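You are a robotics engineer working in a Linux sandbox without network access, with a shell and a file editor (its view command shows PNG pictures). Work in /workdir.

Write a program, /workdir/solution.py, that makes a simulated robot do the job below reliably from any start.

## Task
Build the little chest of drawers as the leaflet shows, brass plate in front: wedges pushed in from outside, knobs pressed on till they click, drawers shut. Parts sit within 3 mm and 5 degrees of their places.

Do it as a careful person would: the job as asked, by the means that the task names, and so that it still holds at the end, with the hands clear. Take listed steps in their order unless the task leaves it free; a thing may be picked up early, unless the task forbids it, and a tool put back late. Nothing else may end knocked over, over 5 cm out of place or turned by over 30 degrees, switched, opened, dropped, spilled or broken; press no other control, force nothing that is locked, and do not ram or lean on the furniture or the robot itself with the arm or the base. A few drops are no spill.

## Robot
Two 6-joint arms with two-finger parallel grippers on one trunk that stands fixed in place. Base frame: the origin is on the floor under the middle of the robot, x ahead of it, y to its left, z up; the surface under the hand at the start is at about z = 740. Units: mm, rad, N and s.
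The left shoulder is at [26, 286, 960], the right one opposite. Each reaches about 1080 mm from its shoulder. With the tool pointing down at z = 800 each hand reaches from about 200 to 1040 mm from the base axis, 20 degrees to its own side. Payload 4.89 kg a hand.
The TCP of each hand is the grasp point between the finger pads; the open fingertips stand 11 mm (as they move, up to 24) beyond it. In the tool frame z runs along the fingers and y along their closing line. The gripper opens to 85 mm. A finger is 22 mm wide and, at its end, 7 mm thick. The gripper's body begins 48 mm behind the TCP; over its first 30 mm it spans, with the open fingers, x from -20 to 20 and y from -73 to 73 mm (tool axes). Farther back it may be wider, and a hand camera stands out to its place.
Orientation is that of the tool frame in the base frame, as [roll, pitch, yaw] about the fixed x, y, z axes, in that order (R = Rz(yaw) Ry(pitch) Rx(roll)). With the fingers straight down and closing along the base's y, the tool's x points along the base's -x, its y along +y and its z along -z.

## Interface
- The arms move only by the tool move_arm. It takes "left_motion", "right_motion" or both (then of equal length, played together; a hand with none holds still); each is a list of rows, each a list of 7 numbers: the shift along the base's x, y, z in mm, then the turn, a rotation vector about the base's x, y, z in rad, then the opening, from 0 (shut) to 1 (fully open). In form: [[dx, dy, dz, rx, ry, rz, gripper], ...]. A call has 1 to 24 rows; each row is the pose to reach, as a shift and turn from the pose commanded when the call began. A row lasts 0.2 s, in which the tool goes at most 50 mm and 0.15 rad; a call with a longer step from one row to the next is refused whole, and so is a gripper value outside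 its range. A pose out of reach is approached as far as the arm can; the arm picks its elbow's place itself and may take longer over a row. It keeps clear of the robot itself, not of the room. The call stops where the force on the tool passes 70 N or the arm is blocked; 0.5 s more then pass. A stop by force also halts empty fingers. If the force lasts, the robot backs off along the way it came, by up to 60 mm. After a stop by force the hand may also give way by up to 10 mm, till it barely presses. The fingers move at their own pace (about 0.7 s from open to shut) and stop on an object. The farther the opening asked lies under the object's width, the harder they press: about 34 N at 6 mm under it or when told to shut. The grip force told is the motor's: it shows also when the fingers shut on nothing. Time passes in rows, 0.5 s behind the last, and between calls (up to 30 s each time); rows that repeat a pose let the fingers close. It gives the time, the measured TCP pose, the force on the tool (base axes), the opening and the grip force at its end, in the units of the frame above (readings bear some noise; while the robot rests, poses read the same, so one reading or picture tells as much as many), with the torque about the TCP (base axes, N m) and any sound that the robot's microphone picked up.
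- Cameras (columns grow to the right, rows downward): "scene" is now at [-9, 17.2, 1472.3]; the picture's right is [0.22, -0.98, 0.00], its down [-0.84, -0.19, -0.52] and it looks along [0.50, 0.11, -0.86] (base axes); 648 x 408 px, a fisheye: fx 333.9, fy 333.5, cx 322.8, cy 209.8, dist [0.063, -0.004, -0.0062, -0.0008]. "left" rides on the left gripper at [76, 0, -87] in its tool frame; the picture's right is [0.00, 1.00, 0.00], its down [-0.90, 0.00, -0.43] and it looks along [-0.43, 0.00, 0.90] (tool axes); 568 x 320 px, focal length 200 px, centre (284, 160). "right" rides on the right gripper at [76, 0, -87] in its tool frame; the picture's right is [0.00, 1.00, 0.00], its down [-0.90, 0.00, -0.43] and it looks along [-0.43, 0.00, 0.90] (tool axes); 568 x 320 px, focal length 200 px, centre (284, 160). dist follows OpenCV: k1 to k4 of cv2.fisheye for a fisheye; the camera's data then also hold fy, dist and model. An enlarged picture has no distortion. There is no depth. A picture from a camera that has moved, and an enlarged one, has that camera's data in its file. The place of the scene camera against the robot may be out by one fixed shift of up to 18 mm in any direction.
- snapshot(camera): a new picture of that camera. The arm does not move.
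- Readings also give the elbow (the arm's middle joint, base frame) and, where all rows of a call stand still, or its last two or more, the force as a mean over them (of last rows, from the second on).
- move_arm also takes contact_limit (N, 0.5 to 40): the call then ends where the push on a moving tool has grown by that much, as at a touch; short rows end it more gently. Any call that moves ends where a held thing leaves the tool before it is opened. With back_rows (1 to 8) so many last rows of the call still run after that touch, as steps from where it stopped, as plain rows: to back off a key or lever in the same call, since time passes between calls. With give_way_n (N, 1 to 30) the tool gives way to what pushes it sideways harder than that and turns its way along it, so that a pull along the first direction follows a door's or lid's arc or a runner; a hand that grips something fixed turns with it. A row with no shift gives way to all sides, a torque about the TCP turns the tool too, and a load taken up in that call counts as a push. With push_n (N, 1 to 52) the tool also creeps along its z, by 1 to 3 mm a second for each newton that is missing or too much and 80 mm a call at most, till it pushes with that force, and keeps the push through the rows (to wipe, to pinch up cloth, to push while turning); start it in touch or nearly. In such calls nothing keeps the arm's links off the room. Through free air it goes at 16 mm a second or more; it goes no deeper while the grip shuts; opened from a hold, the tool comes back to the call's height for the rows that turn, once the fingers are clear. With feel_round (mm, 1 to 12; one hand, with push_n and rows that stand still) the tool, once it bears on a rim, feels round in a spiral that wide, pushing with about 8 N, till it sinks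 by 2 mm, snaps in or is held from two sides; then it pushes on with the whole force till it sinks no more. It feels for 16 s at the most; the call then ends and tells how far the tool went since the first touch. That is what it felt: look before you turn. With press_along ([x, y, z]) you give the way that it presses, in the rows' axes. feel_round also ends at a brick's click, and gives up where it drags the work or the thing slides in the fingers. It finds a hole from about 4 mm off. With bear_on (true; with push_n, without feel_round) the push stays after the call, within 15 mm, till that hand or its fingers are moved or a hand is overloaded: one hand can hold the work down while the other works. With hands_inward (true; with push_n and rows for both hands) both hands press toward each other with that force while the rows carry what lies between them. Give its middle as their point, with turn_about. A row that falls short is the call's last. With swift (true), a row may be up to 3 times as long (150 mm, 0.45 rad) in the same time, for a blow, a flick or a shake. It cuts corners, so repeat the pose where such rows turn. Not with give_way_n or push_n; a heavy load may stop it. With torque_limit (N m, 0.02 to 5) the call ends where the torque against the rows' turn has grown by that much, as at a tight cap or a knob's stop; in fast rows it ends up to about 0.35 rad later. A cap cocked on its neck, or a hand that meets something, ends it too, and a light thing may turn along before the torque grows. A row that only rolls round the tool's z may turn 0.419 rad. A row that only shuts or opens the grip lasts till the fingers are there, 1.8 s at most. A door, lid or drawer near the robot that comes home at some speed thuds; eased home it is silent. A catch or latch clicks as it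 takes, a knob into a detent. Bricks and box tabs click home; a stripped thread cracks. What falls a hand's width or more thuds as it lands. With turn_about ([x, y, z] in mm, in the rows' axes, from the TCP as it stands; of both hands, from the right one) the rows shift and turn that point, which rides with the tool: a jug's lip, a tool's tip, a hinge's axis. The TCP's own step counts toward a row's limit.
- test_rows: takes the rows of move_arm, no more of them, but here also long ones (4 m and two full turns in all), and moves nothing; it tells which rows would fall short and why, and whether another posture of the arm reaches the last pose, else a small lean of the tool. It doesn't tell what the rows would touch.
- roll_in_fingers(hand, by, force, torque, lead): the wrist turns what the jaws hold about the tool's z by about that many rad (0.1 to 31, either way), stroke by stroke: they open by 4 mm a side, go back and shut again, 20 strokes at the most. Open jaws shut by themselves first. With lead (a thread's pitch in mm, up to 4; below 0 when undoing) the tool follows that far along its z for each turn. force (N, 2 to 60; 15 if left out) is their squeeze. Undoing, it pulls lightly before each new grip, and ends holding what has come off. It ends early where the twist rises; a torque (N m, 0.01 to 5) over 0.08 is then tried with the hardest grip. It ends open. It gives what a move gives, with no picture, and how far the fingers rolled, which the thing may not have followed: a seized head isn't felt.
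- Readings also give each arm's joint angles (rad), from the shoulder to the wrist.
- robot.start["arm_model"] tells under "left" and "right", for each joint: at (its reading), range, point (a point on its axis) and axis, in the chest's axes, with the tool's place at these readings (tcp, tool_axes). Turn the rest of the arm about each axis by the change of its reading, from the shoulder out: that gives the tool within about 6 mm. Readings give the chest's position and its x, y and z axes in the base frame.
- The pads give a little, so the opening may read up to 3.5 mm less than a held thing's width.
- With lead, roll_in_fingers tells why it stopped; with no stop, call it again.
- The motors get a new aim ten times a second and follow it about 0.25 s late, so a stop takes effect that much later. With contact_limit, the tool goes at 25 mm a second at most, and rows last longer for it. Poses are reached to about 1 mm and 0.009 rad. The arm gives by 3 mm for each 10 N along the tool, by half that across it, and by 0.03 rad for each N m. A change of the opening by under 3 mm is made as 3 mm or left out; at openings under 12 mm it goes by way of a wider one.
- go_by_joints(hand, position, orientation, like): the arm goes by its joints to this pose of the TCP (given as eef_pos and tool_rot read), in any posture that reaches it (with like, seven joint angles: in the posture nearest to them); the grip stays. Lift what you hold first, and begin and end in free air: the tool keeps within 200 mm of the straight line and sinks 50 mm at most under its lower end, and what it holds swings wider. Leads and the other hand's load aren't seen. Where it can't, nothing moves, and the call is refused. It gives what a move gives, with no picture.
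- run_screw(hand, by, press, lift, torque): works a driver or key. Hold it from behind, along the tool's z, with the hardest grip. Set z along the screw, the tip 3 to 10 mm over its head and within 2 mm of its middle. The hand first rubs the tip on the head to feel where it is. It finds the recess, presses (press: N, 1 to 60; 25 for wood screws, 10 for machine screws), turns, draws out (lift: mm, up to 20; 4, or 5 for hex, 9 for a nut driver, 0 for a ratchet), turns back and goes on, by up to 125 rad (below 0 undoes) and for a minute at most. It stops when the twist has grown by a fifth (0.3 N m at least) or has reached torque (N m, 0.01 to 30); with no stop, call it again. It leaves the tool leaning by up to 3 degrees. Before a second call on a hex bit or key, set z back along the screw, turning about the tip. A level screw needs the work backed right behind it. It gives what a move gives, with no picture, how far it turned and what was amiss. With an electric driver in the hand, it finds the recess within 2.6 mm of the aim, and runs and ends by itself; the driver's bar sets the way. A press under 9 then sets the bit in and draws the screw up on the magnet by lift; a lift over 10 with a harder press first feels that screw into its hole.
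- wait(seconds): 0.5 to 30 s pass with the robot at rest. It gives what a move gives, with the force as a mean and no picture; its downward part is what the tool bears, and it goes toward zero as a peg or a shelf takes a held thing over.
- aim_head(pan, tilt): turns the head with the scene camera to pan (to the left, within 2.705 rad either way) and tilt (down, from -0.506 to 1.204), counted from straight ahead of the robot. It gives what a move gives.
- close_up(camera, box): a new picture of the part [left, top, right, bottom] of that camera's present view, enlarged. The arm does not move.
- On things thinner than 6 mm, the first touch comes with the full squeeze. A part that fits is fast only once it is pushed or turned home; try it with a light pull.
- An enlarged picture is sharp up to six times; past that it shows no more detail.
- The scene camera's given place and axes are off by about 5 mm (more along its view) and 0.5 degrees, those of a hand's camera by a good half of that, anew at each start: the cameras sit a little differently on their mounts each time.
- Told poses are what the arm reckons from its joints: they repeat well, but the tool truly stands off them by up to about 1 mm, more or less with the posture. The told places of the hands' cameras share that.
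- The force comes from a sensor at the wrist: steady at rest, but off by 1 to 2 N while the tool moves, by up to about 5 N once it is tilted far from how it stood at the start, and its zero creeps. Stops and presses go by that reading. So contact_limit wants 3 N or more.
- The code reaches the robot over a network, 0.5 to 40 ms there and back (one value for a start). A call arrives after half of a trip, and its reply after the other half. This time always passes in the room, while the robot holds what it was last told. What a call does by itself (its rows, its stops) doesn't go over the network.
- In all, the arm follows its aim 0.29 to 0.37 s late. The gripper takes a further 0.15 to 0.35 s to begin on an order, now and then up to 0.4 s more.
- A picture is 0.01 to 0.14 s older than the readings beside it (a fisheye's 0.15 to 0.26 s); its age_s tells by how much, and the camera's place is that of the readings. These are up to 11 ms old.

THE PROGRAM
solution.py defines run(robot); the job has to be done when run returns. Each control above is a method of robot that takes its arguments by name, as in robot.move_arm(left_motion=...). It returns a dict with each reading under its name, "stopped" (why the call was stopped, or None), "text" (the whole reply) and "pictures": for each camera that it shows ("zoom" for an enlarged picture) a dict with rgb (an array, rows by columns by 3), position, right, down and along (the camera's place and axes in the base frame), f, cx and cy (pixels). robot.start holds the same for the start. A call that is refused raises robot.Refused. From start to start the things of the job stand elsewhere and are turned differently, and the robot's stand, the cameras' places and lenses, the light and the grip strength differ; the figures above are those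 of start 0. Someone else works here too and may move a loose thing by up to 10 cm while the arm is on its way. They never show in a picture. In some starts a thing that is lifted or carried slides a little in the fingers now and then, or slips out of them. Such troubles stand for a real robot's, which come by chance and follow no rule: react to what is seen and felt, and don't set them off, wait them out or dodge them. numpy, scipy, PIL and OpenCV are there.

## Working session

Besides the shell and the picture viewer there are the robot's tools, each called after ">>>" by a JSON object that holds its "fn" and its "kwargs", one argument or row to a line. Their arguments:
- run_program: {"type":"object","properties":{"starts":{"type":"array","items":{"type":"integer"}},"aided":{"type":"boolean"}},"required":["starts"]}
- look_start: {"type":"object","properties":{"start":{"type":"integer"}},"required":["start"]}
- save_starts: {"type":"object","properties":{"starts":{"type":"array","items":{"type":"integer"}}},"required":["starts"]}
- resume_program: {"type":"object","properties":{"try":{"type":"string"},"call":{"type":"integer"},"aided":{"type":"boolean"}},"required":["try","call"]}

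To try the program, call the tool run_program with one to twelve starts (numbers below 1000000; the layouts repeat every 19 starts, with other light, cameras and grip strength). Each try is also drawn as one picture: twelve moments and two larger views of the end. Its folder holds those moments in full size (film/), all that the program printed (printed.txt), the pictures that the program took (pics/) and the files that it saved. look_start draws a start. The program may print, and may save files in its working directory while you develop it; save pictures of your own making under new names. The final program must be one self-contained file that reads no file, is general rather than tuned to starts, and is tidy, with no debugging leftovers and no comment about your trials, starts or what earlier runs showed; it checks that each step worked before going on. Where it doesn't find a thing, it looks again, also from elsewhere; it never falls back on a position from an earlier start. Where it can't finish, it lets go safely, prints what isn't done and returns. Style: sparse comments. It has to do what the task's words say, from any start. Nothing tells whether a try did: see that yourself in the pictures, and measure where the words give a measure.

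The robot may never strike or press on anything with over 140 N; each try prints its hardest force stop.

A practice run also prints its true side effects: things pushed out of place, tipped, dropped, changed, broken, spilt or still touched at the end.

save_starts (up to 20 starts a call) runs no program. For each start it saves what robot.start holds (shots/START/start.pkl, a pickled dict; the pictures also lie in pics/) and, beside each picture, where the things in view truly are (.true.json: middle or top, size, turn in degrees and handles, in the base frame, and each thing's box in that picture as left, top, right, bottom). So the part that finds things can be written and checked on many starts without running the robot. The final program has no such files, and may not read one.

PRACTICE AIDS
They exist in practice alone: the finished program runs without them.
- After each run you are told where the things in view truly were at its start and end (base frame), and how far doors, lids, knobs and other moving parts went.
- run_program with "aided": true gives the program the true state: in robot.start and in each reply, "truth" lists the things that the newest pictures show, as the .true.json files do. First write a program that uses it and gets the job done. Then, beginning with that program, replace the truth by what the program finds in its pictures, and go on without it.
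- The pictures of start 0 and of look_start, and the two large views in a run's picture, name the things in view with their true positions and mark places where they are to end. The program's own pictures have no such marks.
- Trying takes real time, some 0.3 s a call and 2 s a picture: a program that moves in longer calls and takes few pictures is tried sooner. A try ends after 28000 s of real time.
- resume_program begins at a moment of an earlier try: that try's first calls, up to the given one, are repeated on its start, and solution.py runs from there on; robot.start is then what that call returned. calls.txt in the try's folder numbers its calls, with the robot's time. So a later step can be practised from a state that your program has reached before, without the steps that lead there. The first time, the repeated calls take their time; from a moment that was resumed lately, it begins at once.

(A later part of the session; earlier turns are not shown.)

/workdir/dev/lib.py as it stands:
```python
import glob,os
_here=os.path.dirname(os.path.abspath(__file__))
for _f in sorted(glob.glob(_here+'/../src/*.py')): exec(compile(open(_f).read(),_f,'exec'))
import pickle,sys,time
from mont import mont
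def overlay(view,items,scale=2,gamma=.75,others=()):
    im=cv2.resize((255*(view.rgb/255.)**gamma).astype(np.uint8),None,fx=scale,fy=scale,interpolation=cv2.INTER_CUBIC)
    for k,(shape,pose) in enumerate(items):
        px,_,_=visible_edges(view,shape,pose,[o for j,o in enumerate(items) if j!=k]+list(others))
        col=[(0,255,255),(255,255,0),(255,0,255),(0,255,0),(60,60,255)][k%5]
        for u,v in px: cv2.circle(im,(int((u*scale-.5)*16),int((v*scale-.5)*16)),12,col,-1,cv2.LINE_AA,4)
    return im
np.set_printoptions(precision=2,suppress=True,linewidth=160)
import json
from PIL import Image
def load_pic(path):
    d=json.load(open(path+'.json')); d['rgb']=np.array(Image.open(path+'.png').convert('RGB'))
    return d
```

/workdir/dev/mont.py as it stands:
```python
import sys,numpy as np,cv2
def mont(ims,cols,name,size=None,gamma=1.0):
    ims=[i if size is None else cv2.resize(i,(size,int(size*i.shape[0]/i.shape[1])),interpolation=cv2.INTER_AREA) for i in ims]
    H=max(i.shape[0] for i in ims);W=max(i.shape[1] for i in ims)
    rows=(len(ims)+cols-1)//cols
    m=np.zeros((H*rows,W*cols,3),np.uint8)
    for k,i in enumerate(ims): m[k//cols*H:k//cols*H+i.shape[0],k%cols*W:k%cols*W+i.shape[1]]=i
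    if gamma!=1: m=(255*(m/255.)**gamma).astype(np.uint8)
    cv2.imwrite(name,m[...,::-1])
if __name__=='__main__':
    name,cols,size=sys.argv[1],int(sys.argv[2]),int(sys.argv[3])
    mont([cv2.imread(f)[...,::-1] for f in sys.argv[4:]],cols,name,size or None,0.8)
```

```bash
cd /workdir; grep -v "TRUE" runs/016_start13/printed.txt | cut -c1-200 | tail -120; ls runs/016_start13 runs/016_start13/seen | head -100
```

```text
== call 379 clock 590.5 real 346: shelf
take shelf left 0.67 [ 456.66 -184.83  739.54]
  inspect shelf 0.8 156 [-3.4   6.74  0.85  0.01  0.01 -0.26]
  at grasp [ 0.41 -0.28 -0.17] [-1.2  0.1  0.2]
  width 58.0 [-1.1  0.   0.8]
  watch 16 [ -1.04 120.    45.   310.     0.37   0.83]
  measure [0.73, 0.81, 0.47, 0.76] [414, 249, 146, 140] [ 0.5  0.4 -0.5 -0.1  0.2  0.1] [ 0.7  0.7 -0.1] [ 0.  -2.   0.1]
  entry [-0.3   0.02  0.15]
  left [ -0.29 -38.21   0.19   0.13  -0.15   0.09] [-1.4  0.7 -0.5]
   unsure shelf 1 26 0.44
  measure [0.73, 0.66, 0.74] [344, 282, 111] [-1.7 -0.3  1.2 -0.3  0.7 -0. ] [-0.2 -0.5  0.3] [ 0.3 -1.5 -0.3]
  seen [ -1.08 -39.61   1.05  -0.56  -0.15   0.04]
  measure [0.69, 0.72, 0.47, 0.76] [275, 441, 93, 109] [ 1.1 -0.3 -1.4  0.6 -0.3  0.2] [ 0.  -0.1 -0.1] [ 0.2 -1.1 -0.6]
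  sits [-0.56 -0.68 -0.26 -0.01  0.36  0.13]
  pushed (42, 0) [-0.62  0.74  0.33] [-1.4  1.3  0.3]
   unsure shelf 1 0 0.0
  measure [0.76, 0.69, 0.53] [467, 617, 97] [-2.  -0.7 -0.1  0.1  0.  -0. ] [-0.5 -0.4 -0.6] [ 0.9 -0.5  0.3]
  sits [-0.14 -1.44  0.48  0.04  0.11  0.16]
== call 416 clock 650.2 real 432: drawer
take drawer left 0.22 [482.81 -90.75 740.02]
  inspect drawer 0.89 373 [ 0.2  -0.54 -0.03 -0.03 -0.05  0.1 ]
  at grasp [-0.47 -0.29  0.3 ] [-1.3  0.6  0.6]
  width 50.8 [-1.5  0.3  0.4]
  watch 16 [ -1.5  120.    45.   310.     0.27   0.62]
  measure [0.67, 0.84, 0.8, 0.89] [767, 179, 247, 298] [-0.2  0.3  0.1 -0.2  0.2  0.2] [1.  1.  0.7] [ 0.2 -0.8 -0.3]
  entry [-0.48 -0.24 -0.06]
  left [ -0.26 -41.95  -0.17  -0.    -0.46  -0.1 ] [-1.3  0.6 -0.5]
  measure [0.68, 0.71, 0.72, 0.9] [790, 291, 51, 156] [-0.  -0.5 -0.  -0.2  0.2 -0.1] [ 0.1 -0.6 -0.2] [ 0.1 -0.7 -0.2]
  seen [ -0.08 -42.3    0.03  -0.25  -0.62   0.1 ]
  measure [0.62, 0.7, 0.73, 0.78] [660, 747, 135, 209] [-0.7 -0.1 -1.3  1.4 -2.4 -0.1] [-0.5 -0.1  0.1] [ 0.8 -0.4 -0.4]
  sits [-0.27 -0.36 -1.35  2.39 -0.   -0.2 ]
  pushed (42, 0) [-0.24  0.7  -0.39] [-1.7  1.   0.8]
   unsure drawer 1 0 0.0
  measure [0.68, 0.67, 0.98] [800, 821, 38] [ 0.6  0.4 -0.  -0.  -0.  -0.1] [ 0.1  0.1 -0.1] [ 0.7 -0.5 -0.1]
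  sits [-0.13  0.65  0.11 -0.05 -0.01 -0.08]
== call 451 clock 709.5 real 546: drawer
take drawer left 0.23 [499.28  72.97 739.45]
  inspect drawer 0.89 375 [-1.51  6.62  0.54 -0.   -0.03 -0.22]
  at grasp [-0.14  0.01 -0.21] [-2.1  0.9  0.4]
  width 50.8 [-1.7  1.   0.7]
  watch 16 [ -1.33 120.    45.   310.     0.27   0.87]
  measure [0.71, 0.78, 0.81, 0.9] [859, 184, 254, 293] [ 0.2 -0.2  0.5 -0.3  0.  -0.3] [ 0.1  0.4 -0.1] [ 0.1 -0.7 -0.1]
  entry [-0.03  0.34 -0.88]
  left [  0.14 -42.75   0.12  -0.15  -0.18  -0.13] [-0.6  0.3  0.3]
  measure [0.72, 0.63, 0.76, 0.87] [672, 306, 54, 157] [-0.3 -0.2 -0.2 -0.1  0.1 -0.1] [-0.4 -1.  -0. ] [ 0.7 -0.3 -0. ]
  seen [ -0.5  -42.31   0.    -0.25  -0.31  -0.05]
  measure [0.71, 0.72, 0.68, 0.79] [594, 751, 139, 212] [-0.5  0.1 -1.4  1.1 -2.5  0.3] [0.  0.4 0. ] [ 0.6 -0.5 -0.2]
  sits [-0.58 -1.03 -1.47  2.57 -0.12  0.09]
  pushed (42, 0) [ 0.17  0.94 -0.52] [-2.   1.1  0.5]
   unsure drawer 1 22 0.98
  measure [0.74, 0.71, 0.97] [827, 907, 38] [ 0.7  0.4 -0.  -0.  -0.  -0. ] [-0.1 -0.1 -0.2] [ 0.8  0.  -0.1]
  sits [-0.08  0.96  0.11 -0.02  0.07  0.02]
== call 488 clock 773.2 real 666: drawer
take drawer left 0.22 [597.51 -59.43 739.42]
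  inspect drawer 0.89 375 [-2.63  5.02  0.56 -0.06 -0.02 -0.07]
  at grasp [ 0.53 -0.48 -0.08] [-2.3  0.5 -0.8]
  width 50.8 [-1.7  0.3  0.3]
  watch 11 [ -1.62 120.    45.   310.     0.27   0.49]
  measure [0.72, 0.63, 0.79, 0.87] [526, 172, 245, 294] [ 0.3  0.1  0.2 -0.2 -0.1  0.1] [0.6 0.7 0.2] [ 0.7 -1.7 -0.3]
  entry [ 0.32 -0.8  -0.04]
  left [  0.15 -42.32   0.73  -0.17  -0.16   0.29] [-2.5 -0.5  0.7]
  measure [0.71, 0.72, 0.82, 0.84] [493, 283, 70, 202] [-0.2  0.1 -0.5 -0.2  0.3  0. ] [ 0.2 -0.3 -0.1] [ 0.1 -0.8 -0.2]
  seen [ -0.1  -42.59   0.27  -0.49  -0.34   0.63]
  measure [0.73, 0.67, 0.81, 0.78] [359, 495, 140, 232] [ 0.1  0.5 -0.2  0.5 -0.   0. ] [0.2 0.3 0.1] [-0.3 -0.8 -0.3]
  sits [-0.34 -0.71 -0.13 -0.29  0.12  0.72]
  pushed (42, 0) [-0.43  0.68 -0.12] [-2.   0.   0.5]
   unsure drawer 1 0 0.0
  measure [0.74, 0.72, 0.95] [577, 554, 71] [ 1.  -0.2 -0.1  0.1 -0.   0.1] [-0.4 -0.7 -0.3] [ 0.1 -0.1  0.6]
  sits [-0.03  1.47  0.25 -0.1   0.06  0.17]
== call 525 clock 835.5 real 780: drawer
take drawer left 0.23 [383.48  15.03 739.33]
  inspect drawer 0.88 375 [-1.83  7.51  0.72 -0.07 -0.02 -0.21]
  at grasp [ 0.15  0.19 -0.55] [-2.1 -0.2  0.3]
  width 50.8 [-2.4  0.   0.4]
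  watch 14 [ -1.39 140.    45.   310.     0.28   0.66]
  measure [0.76, 0.73, 0.83, 0.9] [318, 189, 267, 292] [ 0.3  0.4  0.6  0.3  0.  -0. ] [-0.1  0.9 -0.2] [ 1.1 -1.2  0.2]
  entry [-0.31  0.55 -0.11]
  left [  0.51 -41.94   0.51  -0.03   0.04  -0.19] [-2.1  0.7  0.6]
  measure [0.74, 0.65, 0.84, 0.86] [315, 324, 78, 169] [ 0.  -0.3  0.  -0.2  0.1 -0.1] [ 0.  -0.7  0.5] [ 1.  -0.7 -0.1]
  seen [ -0.02 -41.91   0.02  -0.17  -0.16  -0.5 ]
  measure [0.73, 0.66, 0.83, 0.76] [294, 572, 120, 230] [-0.4  0.4  0.1  0.1  0.1  0.3] [-0.3  0.2  0.2] [ 1.3 -1.  -0.3]
  sits [-0.24 -0.03 -0.16 -0.19  0.06 -0.19]
  pushed (42, 0) [ 0.11  0.72 -0.19] [-2.3  1.4  0.7]
   unsure drawer 1 0 0.0
  measure [0.75, 0.69, 0.95] [318, 654, 71] [ 1.2  0.3 -0.2  0.  -0.1  0. ] [-0.  -0.2 -0.4] [ 1.4 -0.7 -0.2]
  sits [-0.1   1.41  0.15 -0.03  0.03  0.08]
== call 562 clock 897.9 real 903: knob
take knob right 1.35 [ 489.68 -263.97  757.75]
  inspect knob 0.8 133 [-3.45  5.53  0.07  0.02  0.02  0.  ]
  at grasp [ 0.09 -0.43 -0.15] [-1.3  1.1 -0.5]
  width 14.9 [-0.7  1.3 -0.9]
  watch 20 [  0.13 260.    45.   310.     1.26   0.73]
   unsure knob 0 80 0.14
  measure [0.72, 0.67, 0.77] [189, 255, 187] [ 0.2  0.  -0.6 -0.2  0.5  0. ] [ 1.2 -0.4 -0.1] [-0.   0.7  1. ]
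  steady [ 0.47 -0.66 -1.41] [-7.7  2.6 33.1] 0.0
  entry [ 0.19 -0.07  0.43]
   probe [ 0.02 -6.17 -0.08] [ 0.32  0.   -0.1 ] [-3.74 -4.91 32.82]
   probe [-0.11 -4.34  0.12] [ 0.06  0.51 -0.  ] [-3.37 -4.72 32.42]
   probe [-0.08 -2.66  0.32] [ 1.74 -0.15 -0.51] [-3.37 -4.72 32.52]
   probe [-0.28 -1.34 -0.18] [ 2.15 -0.82  0.29] [-3.18 -4.47 32.31]
   probe [-0.09  0.18  0.42] [ 2.28 -0.44 -0.31] [-3.78 -4.69 32.42]
   probe [0.   1.1  0.12] [ 2.66 -2.14  0.69] [-3.43 -4.28 32.31]
   probe [0.   1.42 0.11] [ 2.92 -4.23  0.9 ] [-3.37 -3.77 32.21]
   probe [-0.25  1.6  -0.18] [ 2.58 -6.54  1.1 ] [-3.15 -3.11 32.11]
  HEARD heard: snap
   probe [-0.04  2.9   0.21] [ 4.89 -8.46 -0.41] [-3.34 -2.73 31.71]
   probe [-0.04  4.17 -0.09] [  4.87 -10.77   0.6 ] [-3.19 -1.94 31.81]
   probe [-0.17  4.74  0.01] [  4.11 -13.68  -1.2 ] [-3.28 -0.64 31.81]
   probe [-0.55  5.49  0.01] [  3.87 -16.02   0.5 ] [-2.6   1.45 31.21]
   probe [-0.71  5.97  0.01] [  4.22 -16.87   0.9 ] [-2.69  2.43 30.81]
   probe [-0.96  7.11  0.21] [  3.41 -19.66   1.41] [-2.23  4.48 30.6 ]
   probe [-0.93  7.2   0.21] [  1.87 -14.1   -0.79] [-2.7   4.01 30.8 ]
   probe [-1.    7.33  0.11] [  2.72 -11.85   0.5 ] [-2.67  4.42 30.4 ]
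   probe [-0.84  7.17  0.31] [ 1.05 -5.41 -1.8 ] [-2.48  4.04 30.8 ]
   probe [-0.87  7.07  0.01] [ 1.24 -2.62 -0.5 ] [-2.54  3.85 31.1 ]
  left [-0.73  6.98 -0.18 -0.43  0.02 -0.32] [-4.1 -3.2 -1.7]
  watch 22 [  0.55 220.    30.   310.     1.85   0.72]
   unsure knob 1 0 0.0
   unsure knob 0 80 0.19
Not done: the knob is not where it was
runs/016_start13:
calls.txt
film
film.png
pics
printed.txt
seen
solution.py
start.pkl
state217.pkl
state280.pkl
state345.pkl
state379.pkl
state416.pkl
state451.pkl
state488.pkl
state525.pkl
state562.pkl

runs/016_start13/seen:
0221_inspect_wedge.jpg
0234_wedge_0.jpg
0234_wedge_1.jpg
0242_wedge_0.jpg
0242_wedge_1.jpg
0247_wedge_0.jpg
0247_wedge_1.jpg
0280_wedge_0.jpg
0280_wedge_1.jpg
0284_inspect_wedge.jpg
0296_wedge_0.jpg
0296_wedge_1.jpg
0304_wedge_0.jpg
0304_wedge_1.jpg
0309_wedge_0.jpg
0309_wedge_1.jpg
0345_wedge_0.jpg
0345_wedge_1.jpg
0350_inspect_shelf.jpg
0360_shelf_0.jpg
0360_shelf_1.jpg
0368_shelf_0.jpg
0368_shelf_1.jpg
0373_shelf_0.jpg
0373_shelf_1.jpg
0379_shelf_0.jpg
0379_shelf_1.jpg
0384_inspect_shelf.jpg
0397_shelf_0.jpg
0397_shelf_1.jpg
0405_shelf_0.jpg
0405_shelf_1.jpg
0410_shelf_0.jpg
0410_shelf_1.jpg
0416_shelf_0.jpg
0416_shelf_1.jpg
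0421_inspect_drawer.jpg
0432_drawer_0.jpg
0432_drawer_1.jpg
0440_drawer_0.jpg
0440_drawer_1.jpg
0445_drawer_0.jpg
0445_drawer_1.jpg
0451_drawer_0.jpg
0451_drawer_1.jpg
0456_inspect_drawer.jpg
0469_drawer_0.jpg
0469_drawer_1.jpg
0477_drawer_0.jpg
0477_drawer_1.jpg
0482_drawer_0.jpg
0482_drawer_1.jpg
0488_drawer_0.jpg
0488_drawer_1.jpg
0493_inspect_drawer.jpg
0506_drawer_0.jpg
0506_drawer_1.jpg
0514_drawer_0.jpg
0514_drawer_1.jpg
0519_drawer_0.jpg
0519_drawer_1.jpg
0525_drawer_0.jpg
0525_drawer_1.jpg
0530_inspect_drawer.jpg
0543_drawer_0.jpg
0543_drawer_1.jpg
0551_drawer_0.jpg
0551_drawer_1.jpg
0556_drawer_0.jpg
0556_drawer_1.jpg
0562_drawer_0.jpg
0562_drawer_1.jpg
0567_inspect_knob.jpg
0581_knob_0.jpg
0581_knob_1.jpg
0612_lost_knob_0.jpg
0612_lost_knob_1.jpg
```

```bash
cd /workdir; cut -c1-200 runs/012_start13/printed.txt | head -120; cut -c1-200 runs/012_start8/printed.txt | tail -60; ls data; cat dev/truth.py | head -60
```

```text
missing {}
lens left 4 [ 2.21 -1.93 -0.43  0.35  0.31  0.1 ] [616.91 128.13 757.88]
lens right 4 [ 0.25 -1.35 -2.19 -0.11  0.07 -0.07] [617.26 127.78 757.91]
site 5.64 []
site at [644. 140. 758.] -71.41
take plinth left 0.22 [617.26 127.78 757.91]
  at grasp [ 0.26 -0.37  0.7 ] [-0.4  0.9  0.1]
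  width 51.1 [-1.5  0.9  3.3]
  down 0.03 [ 0.   0.1 -2.4]
== call 54 clock 115.2 real 149: left side
take left side left 0.49 [892.55 208.2  761.14]
  locate left side 1 0.7 197 [-1.81  1.95  0.66  0.03  0.04 -0.17]
  at grasp [0.03 1.14 0.5 ] [0.1 0.1 0.5]
  width 12.1 [-0.5  0.4 -0.3]
  watch 16 [ -1.24  60.    45.   310.     0.36   0.65]
  locate left side 2 0.75 654 [ 0.79 -0.16  0.05 -0.11 -0.33  0.33]
  entry [-0.56  0.73 -0.49]
  left [-0.06  0.77 11.91  0.04 -0.04 -0.15] [-0.5  0.1  0. ]
  locate left side 2 0.78 648 [ 0.55  1.16  1.22  0.65 -0.46  0.14]
  seen [-0.75  1.66 13.1   0.69  0.43  0.03]
  locate left side 2 0.75 654 [ 0.02  0.01 -0.15  0.04  0.02  0.04]
  entry [ 0.16 -0.29  0.07]
  left [-0.13  0.3  -0.02  0.01  0.13  0.11] [0.2 0.8 1.9]
  locate left side 2 0.76 590 [-0.17 -0.22 -0.05 -0.04  0.05 -0.08]
  seen [ 0.08  0.02 -0.06 -0.04  0.1   0.03]
  locate left side 2 0.75 668 [-0.22 -0.05 -0.08 -0.1  -0.06 -0.02]
  sits [ 0.21  0.04  0.09  0.02 -0.01 -0.02]
== call 95 clock 166.0 real 218: right side
take right side left 0.14 [795.59 136.38 761.7 ]
  locate right side 1 0.69 159 [-0.37  0.91  0.14 -0.    0.02  0.13]
  at grasp [0.14 0.3  0.11] [-0.4  0.2 -0.4]
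  width 12.1 [-0.6  0.4 -0.4]
  watch 20 [ -1.     0.    45.   310.     0.43   0.74]
  locate right side 2 0.7 543 [ 0.35  0.18 -0.31 -0.02  0.1   0.19]
  entry [ 0.41  0.37 -0.7 ]
  left [0.32 0.18 0.1  0.   0.07 0.04] [0.8 0.3 4.2]
  locate right side 2 0.7 491 [ 0.08  0.33 -0.02  0.07  0.08  0.07]
  seen [-0.03 -0.09  0.03 -0.11  0.17  0.08]
  locate right side 2 0.7 583 [-0.44 -0.14 -0.03  0.03  0.02 -0.06]
  sits [-0.08 -0.03  0.1  -0.15  0.19  0.07]
== call 126 clock 211.8 real 282: partition
take partition left 0.21 [842.72 174.08 761.21]
  locate partition 1 0.83 144 [ 0.09 -0.2   0.45 -0.02  0.02 -0.06]
  at grasp [-0.57 -0.08  0.23] [-0.4  0.6 -0.5]
  width 12.1 [-0.4  0.6 -0.4]
  watch 17 [ -1.03   0.    45.   310.     0.41   0.77]
  locate partition 2 0.73 391 [-0.33 -0.06 -0.02 -0.04  0.38  0.13]
  entry [ 0.05 -0.15  0.66]
  left [-0.1   0.42 -0.34  0.01 -0.05  0.3 ] [-1.4  0.4  3.2]
  locate partition 2 0.77 348 [ 0.    0.04 -0.07  0.01  0.03 -0.01]
  seen [ 0.08  0.17 -0.32  0.03 -0.09  0.27]
  locate partition 2 0.77 418 [-0.03  0.09  0.1  -0.03 -0.04  0.09]
  sits [ 0.02  0.12 -0.16  0.06 -0.11  0.33]
== call 157 clock 256.4 real 342: back
take back left 0.71 [892.42 109.34 749.18]
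  locate back 1 0.81 128 [ 0.   -0.17  0.09  0.01 -0.03 -0.15]
  at grasp [-0.05  0.04  0.42] [-0.2  0.7  0.1]
  width 5.9 [-0.4  0.7  0.8]
  watch 29 [ -1.09  60.    45.   230.     0.41   0.67]
  locate back 2 0.67 296 [0.3  0.28 0.37 1.24 0.25 0.33]
  entry [ 0.35  0.47 -0.44]
  left [0.14 0.63 0.75 0.27 0.36 0.02] [-1.6 -0.5  4.4]
  locate back 2 0.83 67 [-0.49  1.55 -0.19  0.42  0.14 -0.17]
  seen [-1.3   0.39  0.27  0.19  0.76 -0.2 ]
  locate back 2 0.84 137 [ 0.25 -0.37 -0.33 -0.09 -0.    0.08]
  sits [-0.88  0.24 -0.04  0.13  0.7  -0.06]
== call 187 clock 306.4 real 411: cover
take cover left 0.09 [803.31 349.37 740.11]
  locate cover 1 0.72 354 [ 1.75 -0.34 -0.36  0.07  0.03  0.02]
  at grasp [-0.28 -0.58  0.02] [-0.7  0.3  0.7]
  width 16.1 [-1.2  0.8  0.3]
  watch 23 [ -1.56 100.    45.   230.     0.23   0.78]
  locate plinth 1 0.37 69 [-0.62  0.26  0.02 -0.01  0.01 -0.05]
Not done: the plinth is not where it was
missing {}
lens left 4 [ 2.96  0.33 -4.23 -0.22 -0.11 -0.17] [659.57 116.37 757.96]
Not done: the plinth is not where it was
plans.txt
scene0.pkl
scene1.pkl
scene10.pkl
scene11.pkl
scene12.pkl
scene13.pkl
scene14.pkl
scene15.pkl
scene16.pkl
scene17.pkl
scene18.pkl
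scene2.pkl
scene3.pkl
scene4.pkl
scene5.pkl
scene6.pkl
scene7.pkl
scene8.pkl
scene9.pkl
survey0.pkl
survey1.pkl
survey10.pkl
survey11.pkl
survey12.pkl
survey13.pkl
survey14.pkl
survey15.pkl
survey16.pkl
survey17.pkl
survey18.pkl
survey2.pkl
survey3.pkl
survey4.pkl
survey5.pkl
survey6.pkl
survey7.pkl
survey8.pkl
survey9.pkl
from lib import *
NAMES={'chest plinth':('plinth',9),'left chest side':('left side',-50),'right chest side':('right side',-50),'chest partition':('partition',-33.5),'chest backboard':('back',-38.5),'chest shelf':('shelf',-4),'chest cover board':('cover',-17),'tusk wedge':('wedge',-7),'small drawer':('drawer',-18),'drawer knob':('knob',-5)}
def truth_items(tr):
    out=[]
    for t in tr:
        if t['name'] in NAMES:
            k,dz=NAMES[t['name']]; T=shift(*t['centre'])@turn(Z,t['yaw'])
            if k=='knob' and t['tilt']>45: T=T@turn(X,90)
            out.append((k,T@shift(z=dz)))
    return out
```

View /workdir/runs/016_start13/film.png

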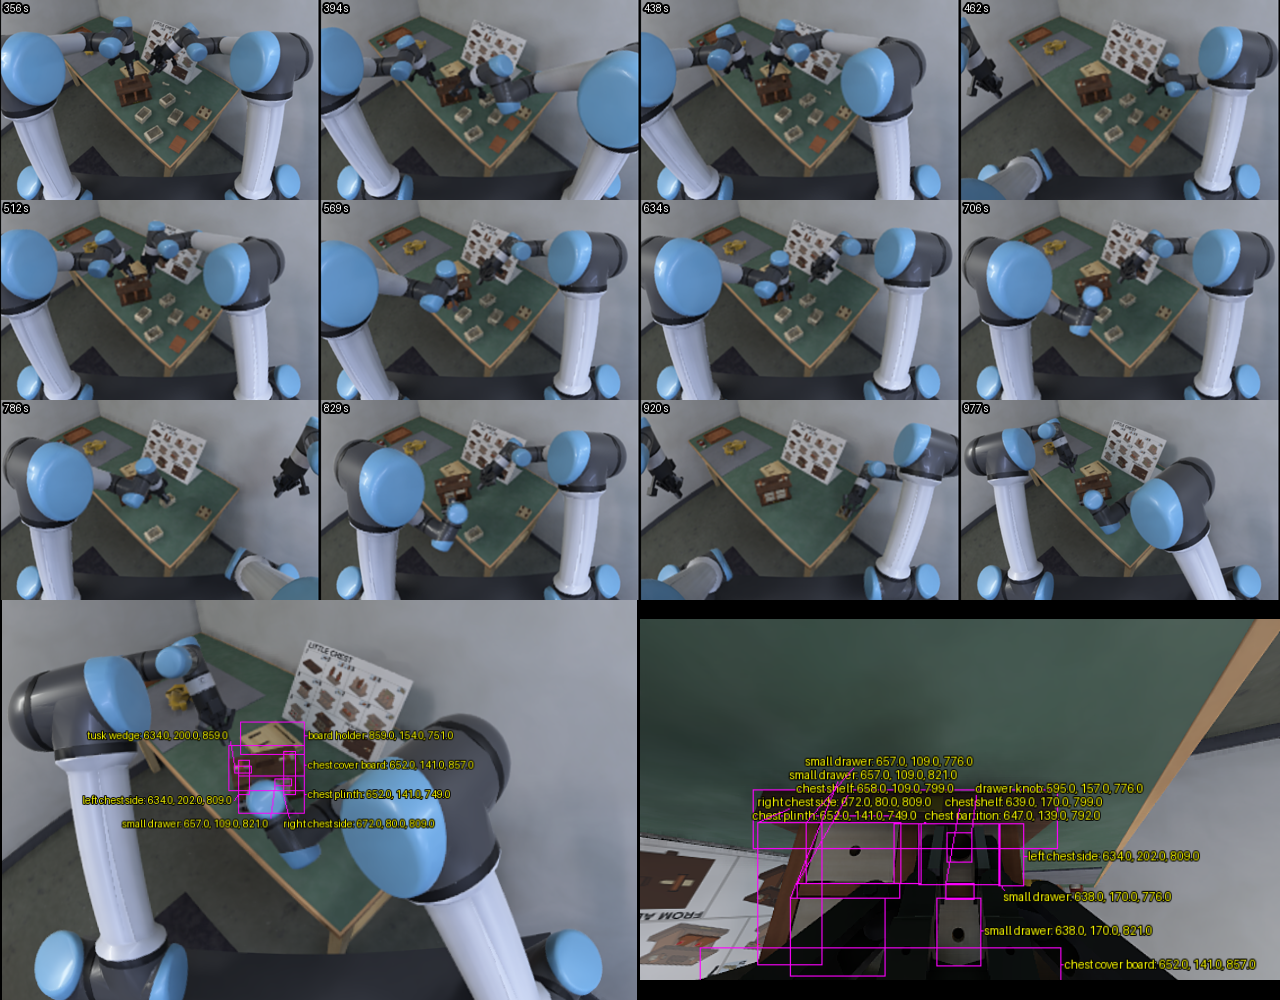

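```bash
cd /workdir; python3 dev/mont.py pics/m.png 3 560 runs/016_start13/seen/0234_wedge_0.jpg runs/016_start13/seen/0234_wedge_1.jpg runs/016_start13/seen/0360_shelf_0.jpg runs/016_start13/seen/0360_shelf_1.jpg runs/016_start13/seen/0581_knob_0.jpg runs/016_start13/seen/0581_knob_1.jpg runs/016_start13/seen/0612_lost_knob_0.jpg runs/016_start13/seen/0612_lost_knob_1.jpg runs/016_start13/seen/0562_drawer_0.jpg; grep TRUE runs/016_start13/printed.txt | tail -3 | cut -c1-600; tail -5 runs/016_start13/calls.txt
```

```text
      TRUE [648.0, 140.0, 749.0] -72.0 left s[-64.2, -0.2, 51.0] right [64.2, 0.2, 51.0] partit[0.4, -5.4, 34.0] backbo[0.0, 38.9, 39.0] shelf[-31.9, -4.4, 41.0] shelf[32.3, -4.2, 41.0] cover [0.3, 1.0, 99.0] tusk w[-62.0, 0.2, 101.0] tusk w[62.3, 0.8, 101.0] small [32.0, -5.1, 63.0] small [32.0, -5.1, 18.0] small [-32.2, -5.3, 18.0] small [-32.2, -5.3, 63.0] drawer[-32.9, -78.7, 17.0]
      TRUE [652.0, 141.0, 749.0] -73.0 left s[-63.6, 0.6, 51.0] right [64.2, 1.3, 51.0] partit[0.5, -5.4, 34.0] shelf[-31.5, -4.0, 41.0] shelf[32.4, -3.6, 41.0] cover [0.0, -0.0, 99.0] tusk w[-61.7, 0.0, 101.0] tusk w[62.0, 0.9, 101.0] small [32.1, -4.6, 63.0] small [32.1, -4.6, 18.0] small [-31.8, -4.9, 18.0] small [-31.8, -4.9, 63.0] drawer[-32.0, -49.8, 18.0]
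      TRUE [652.0, 141.0, 749.0] -73.0 left s[-63.6, 0.6, 51.0] right [64.2, 1.3, 51.0] partit[0.5, -5.4, 34.0] backbo[0.3, 38.6, 39.0] shelf[-31.5, -4.0, 41.0] shelf[32.4, -3.6, 41.0] cover [0.0, -0.0, 99.0] tusk w[-61.7, 0.0, 101.0] tusk w[62.0, 0.9, 101.0] small [32.1, -4.6, 63.0] small [32.1, -4.6, 18.0] small [-31.8, -4.9, 18.0] small [-31.8, -4.9, 63.0]
608 970.4 s move_arm
609 975.5 s move_arm
610 976.6 s wait
611 976.7 s close_up
612 976.8 s close_up
```

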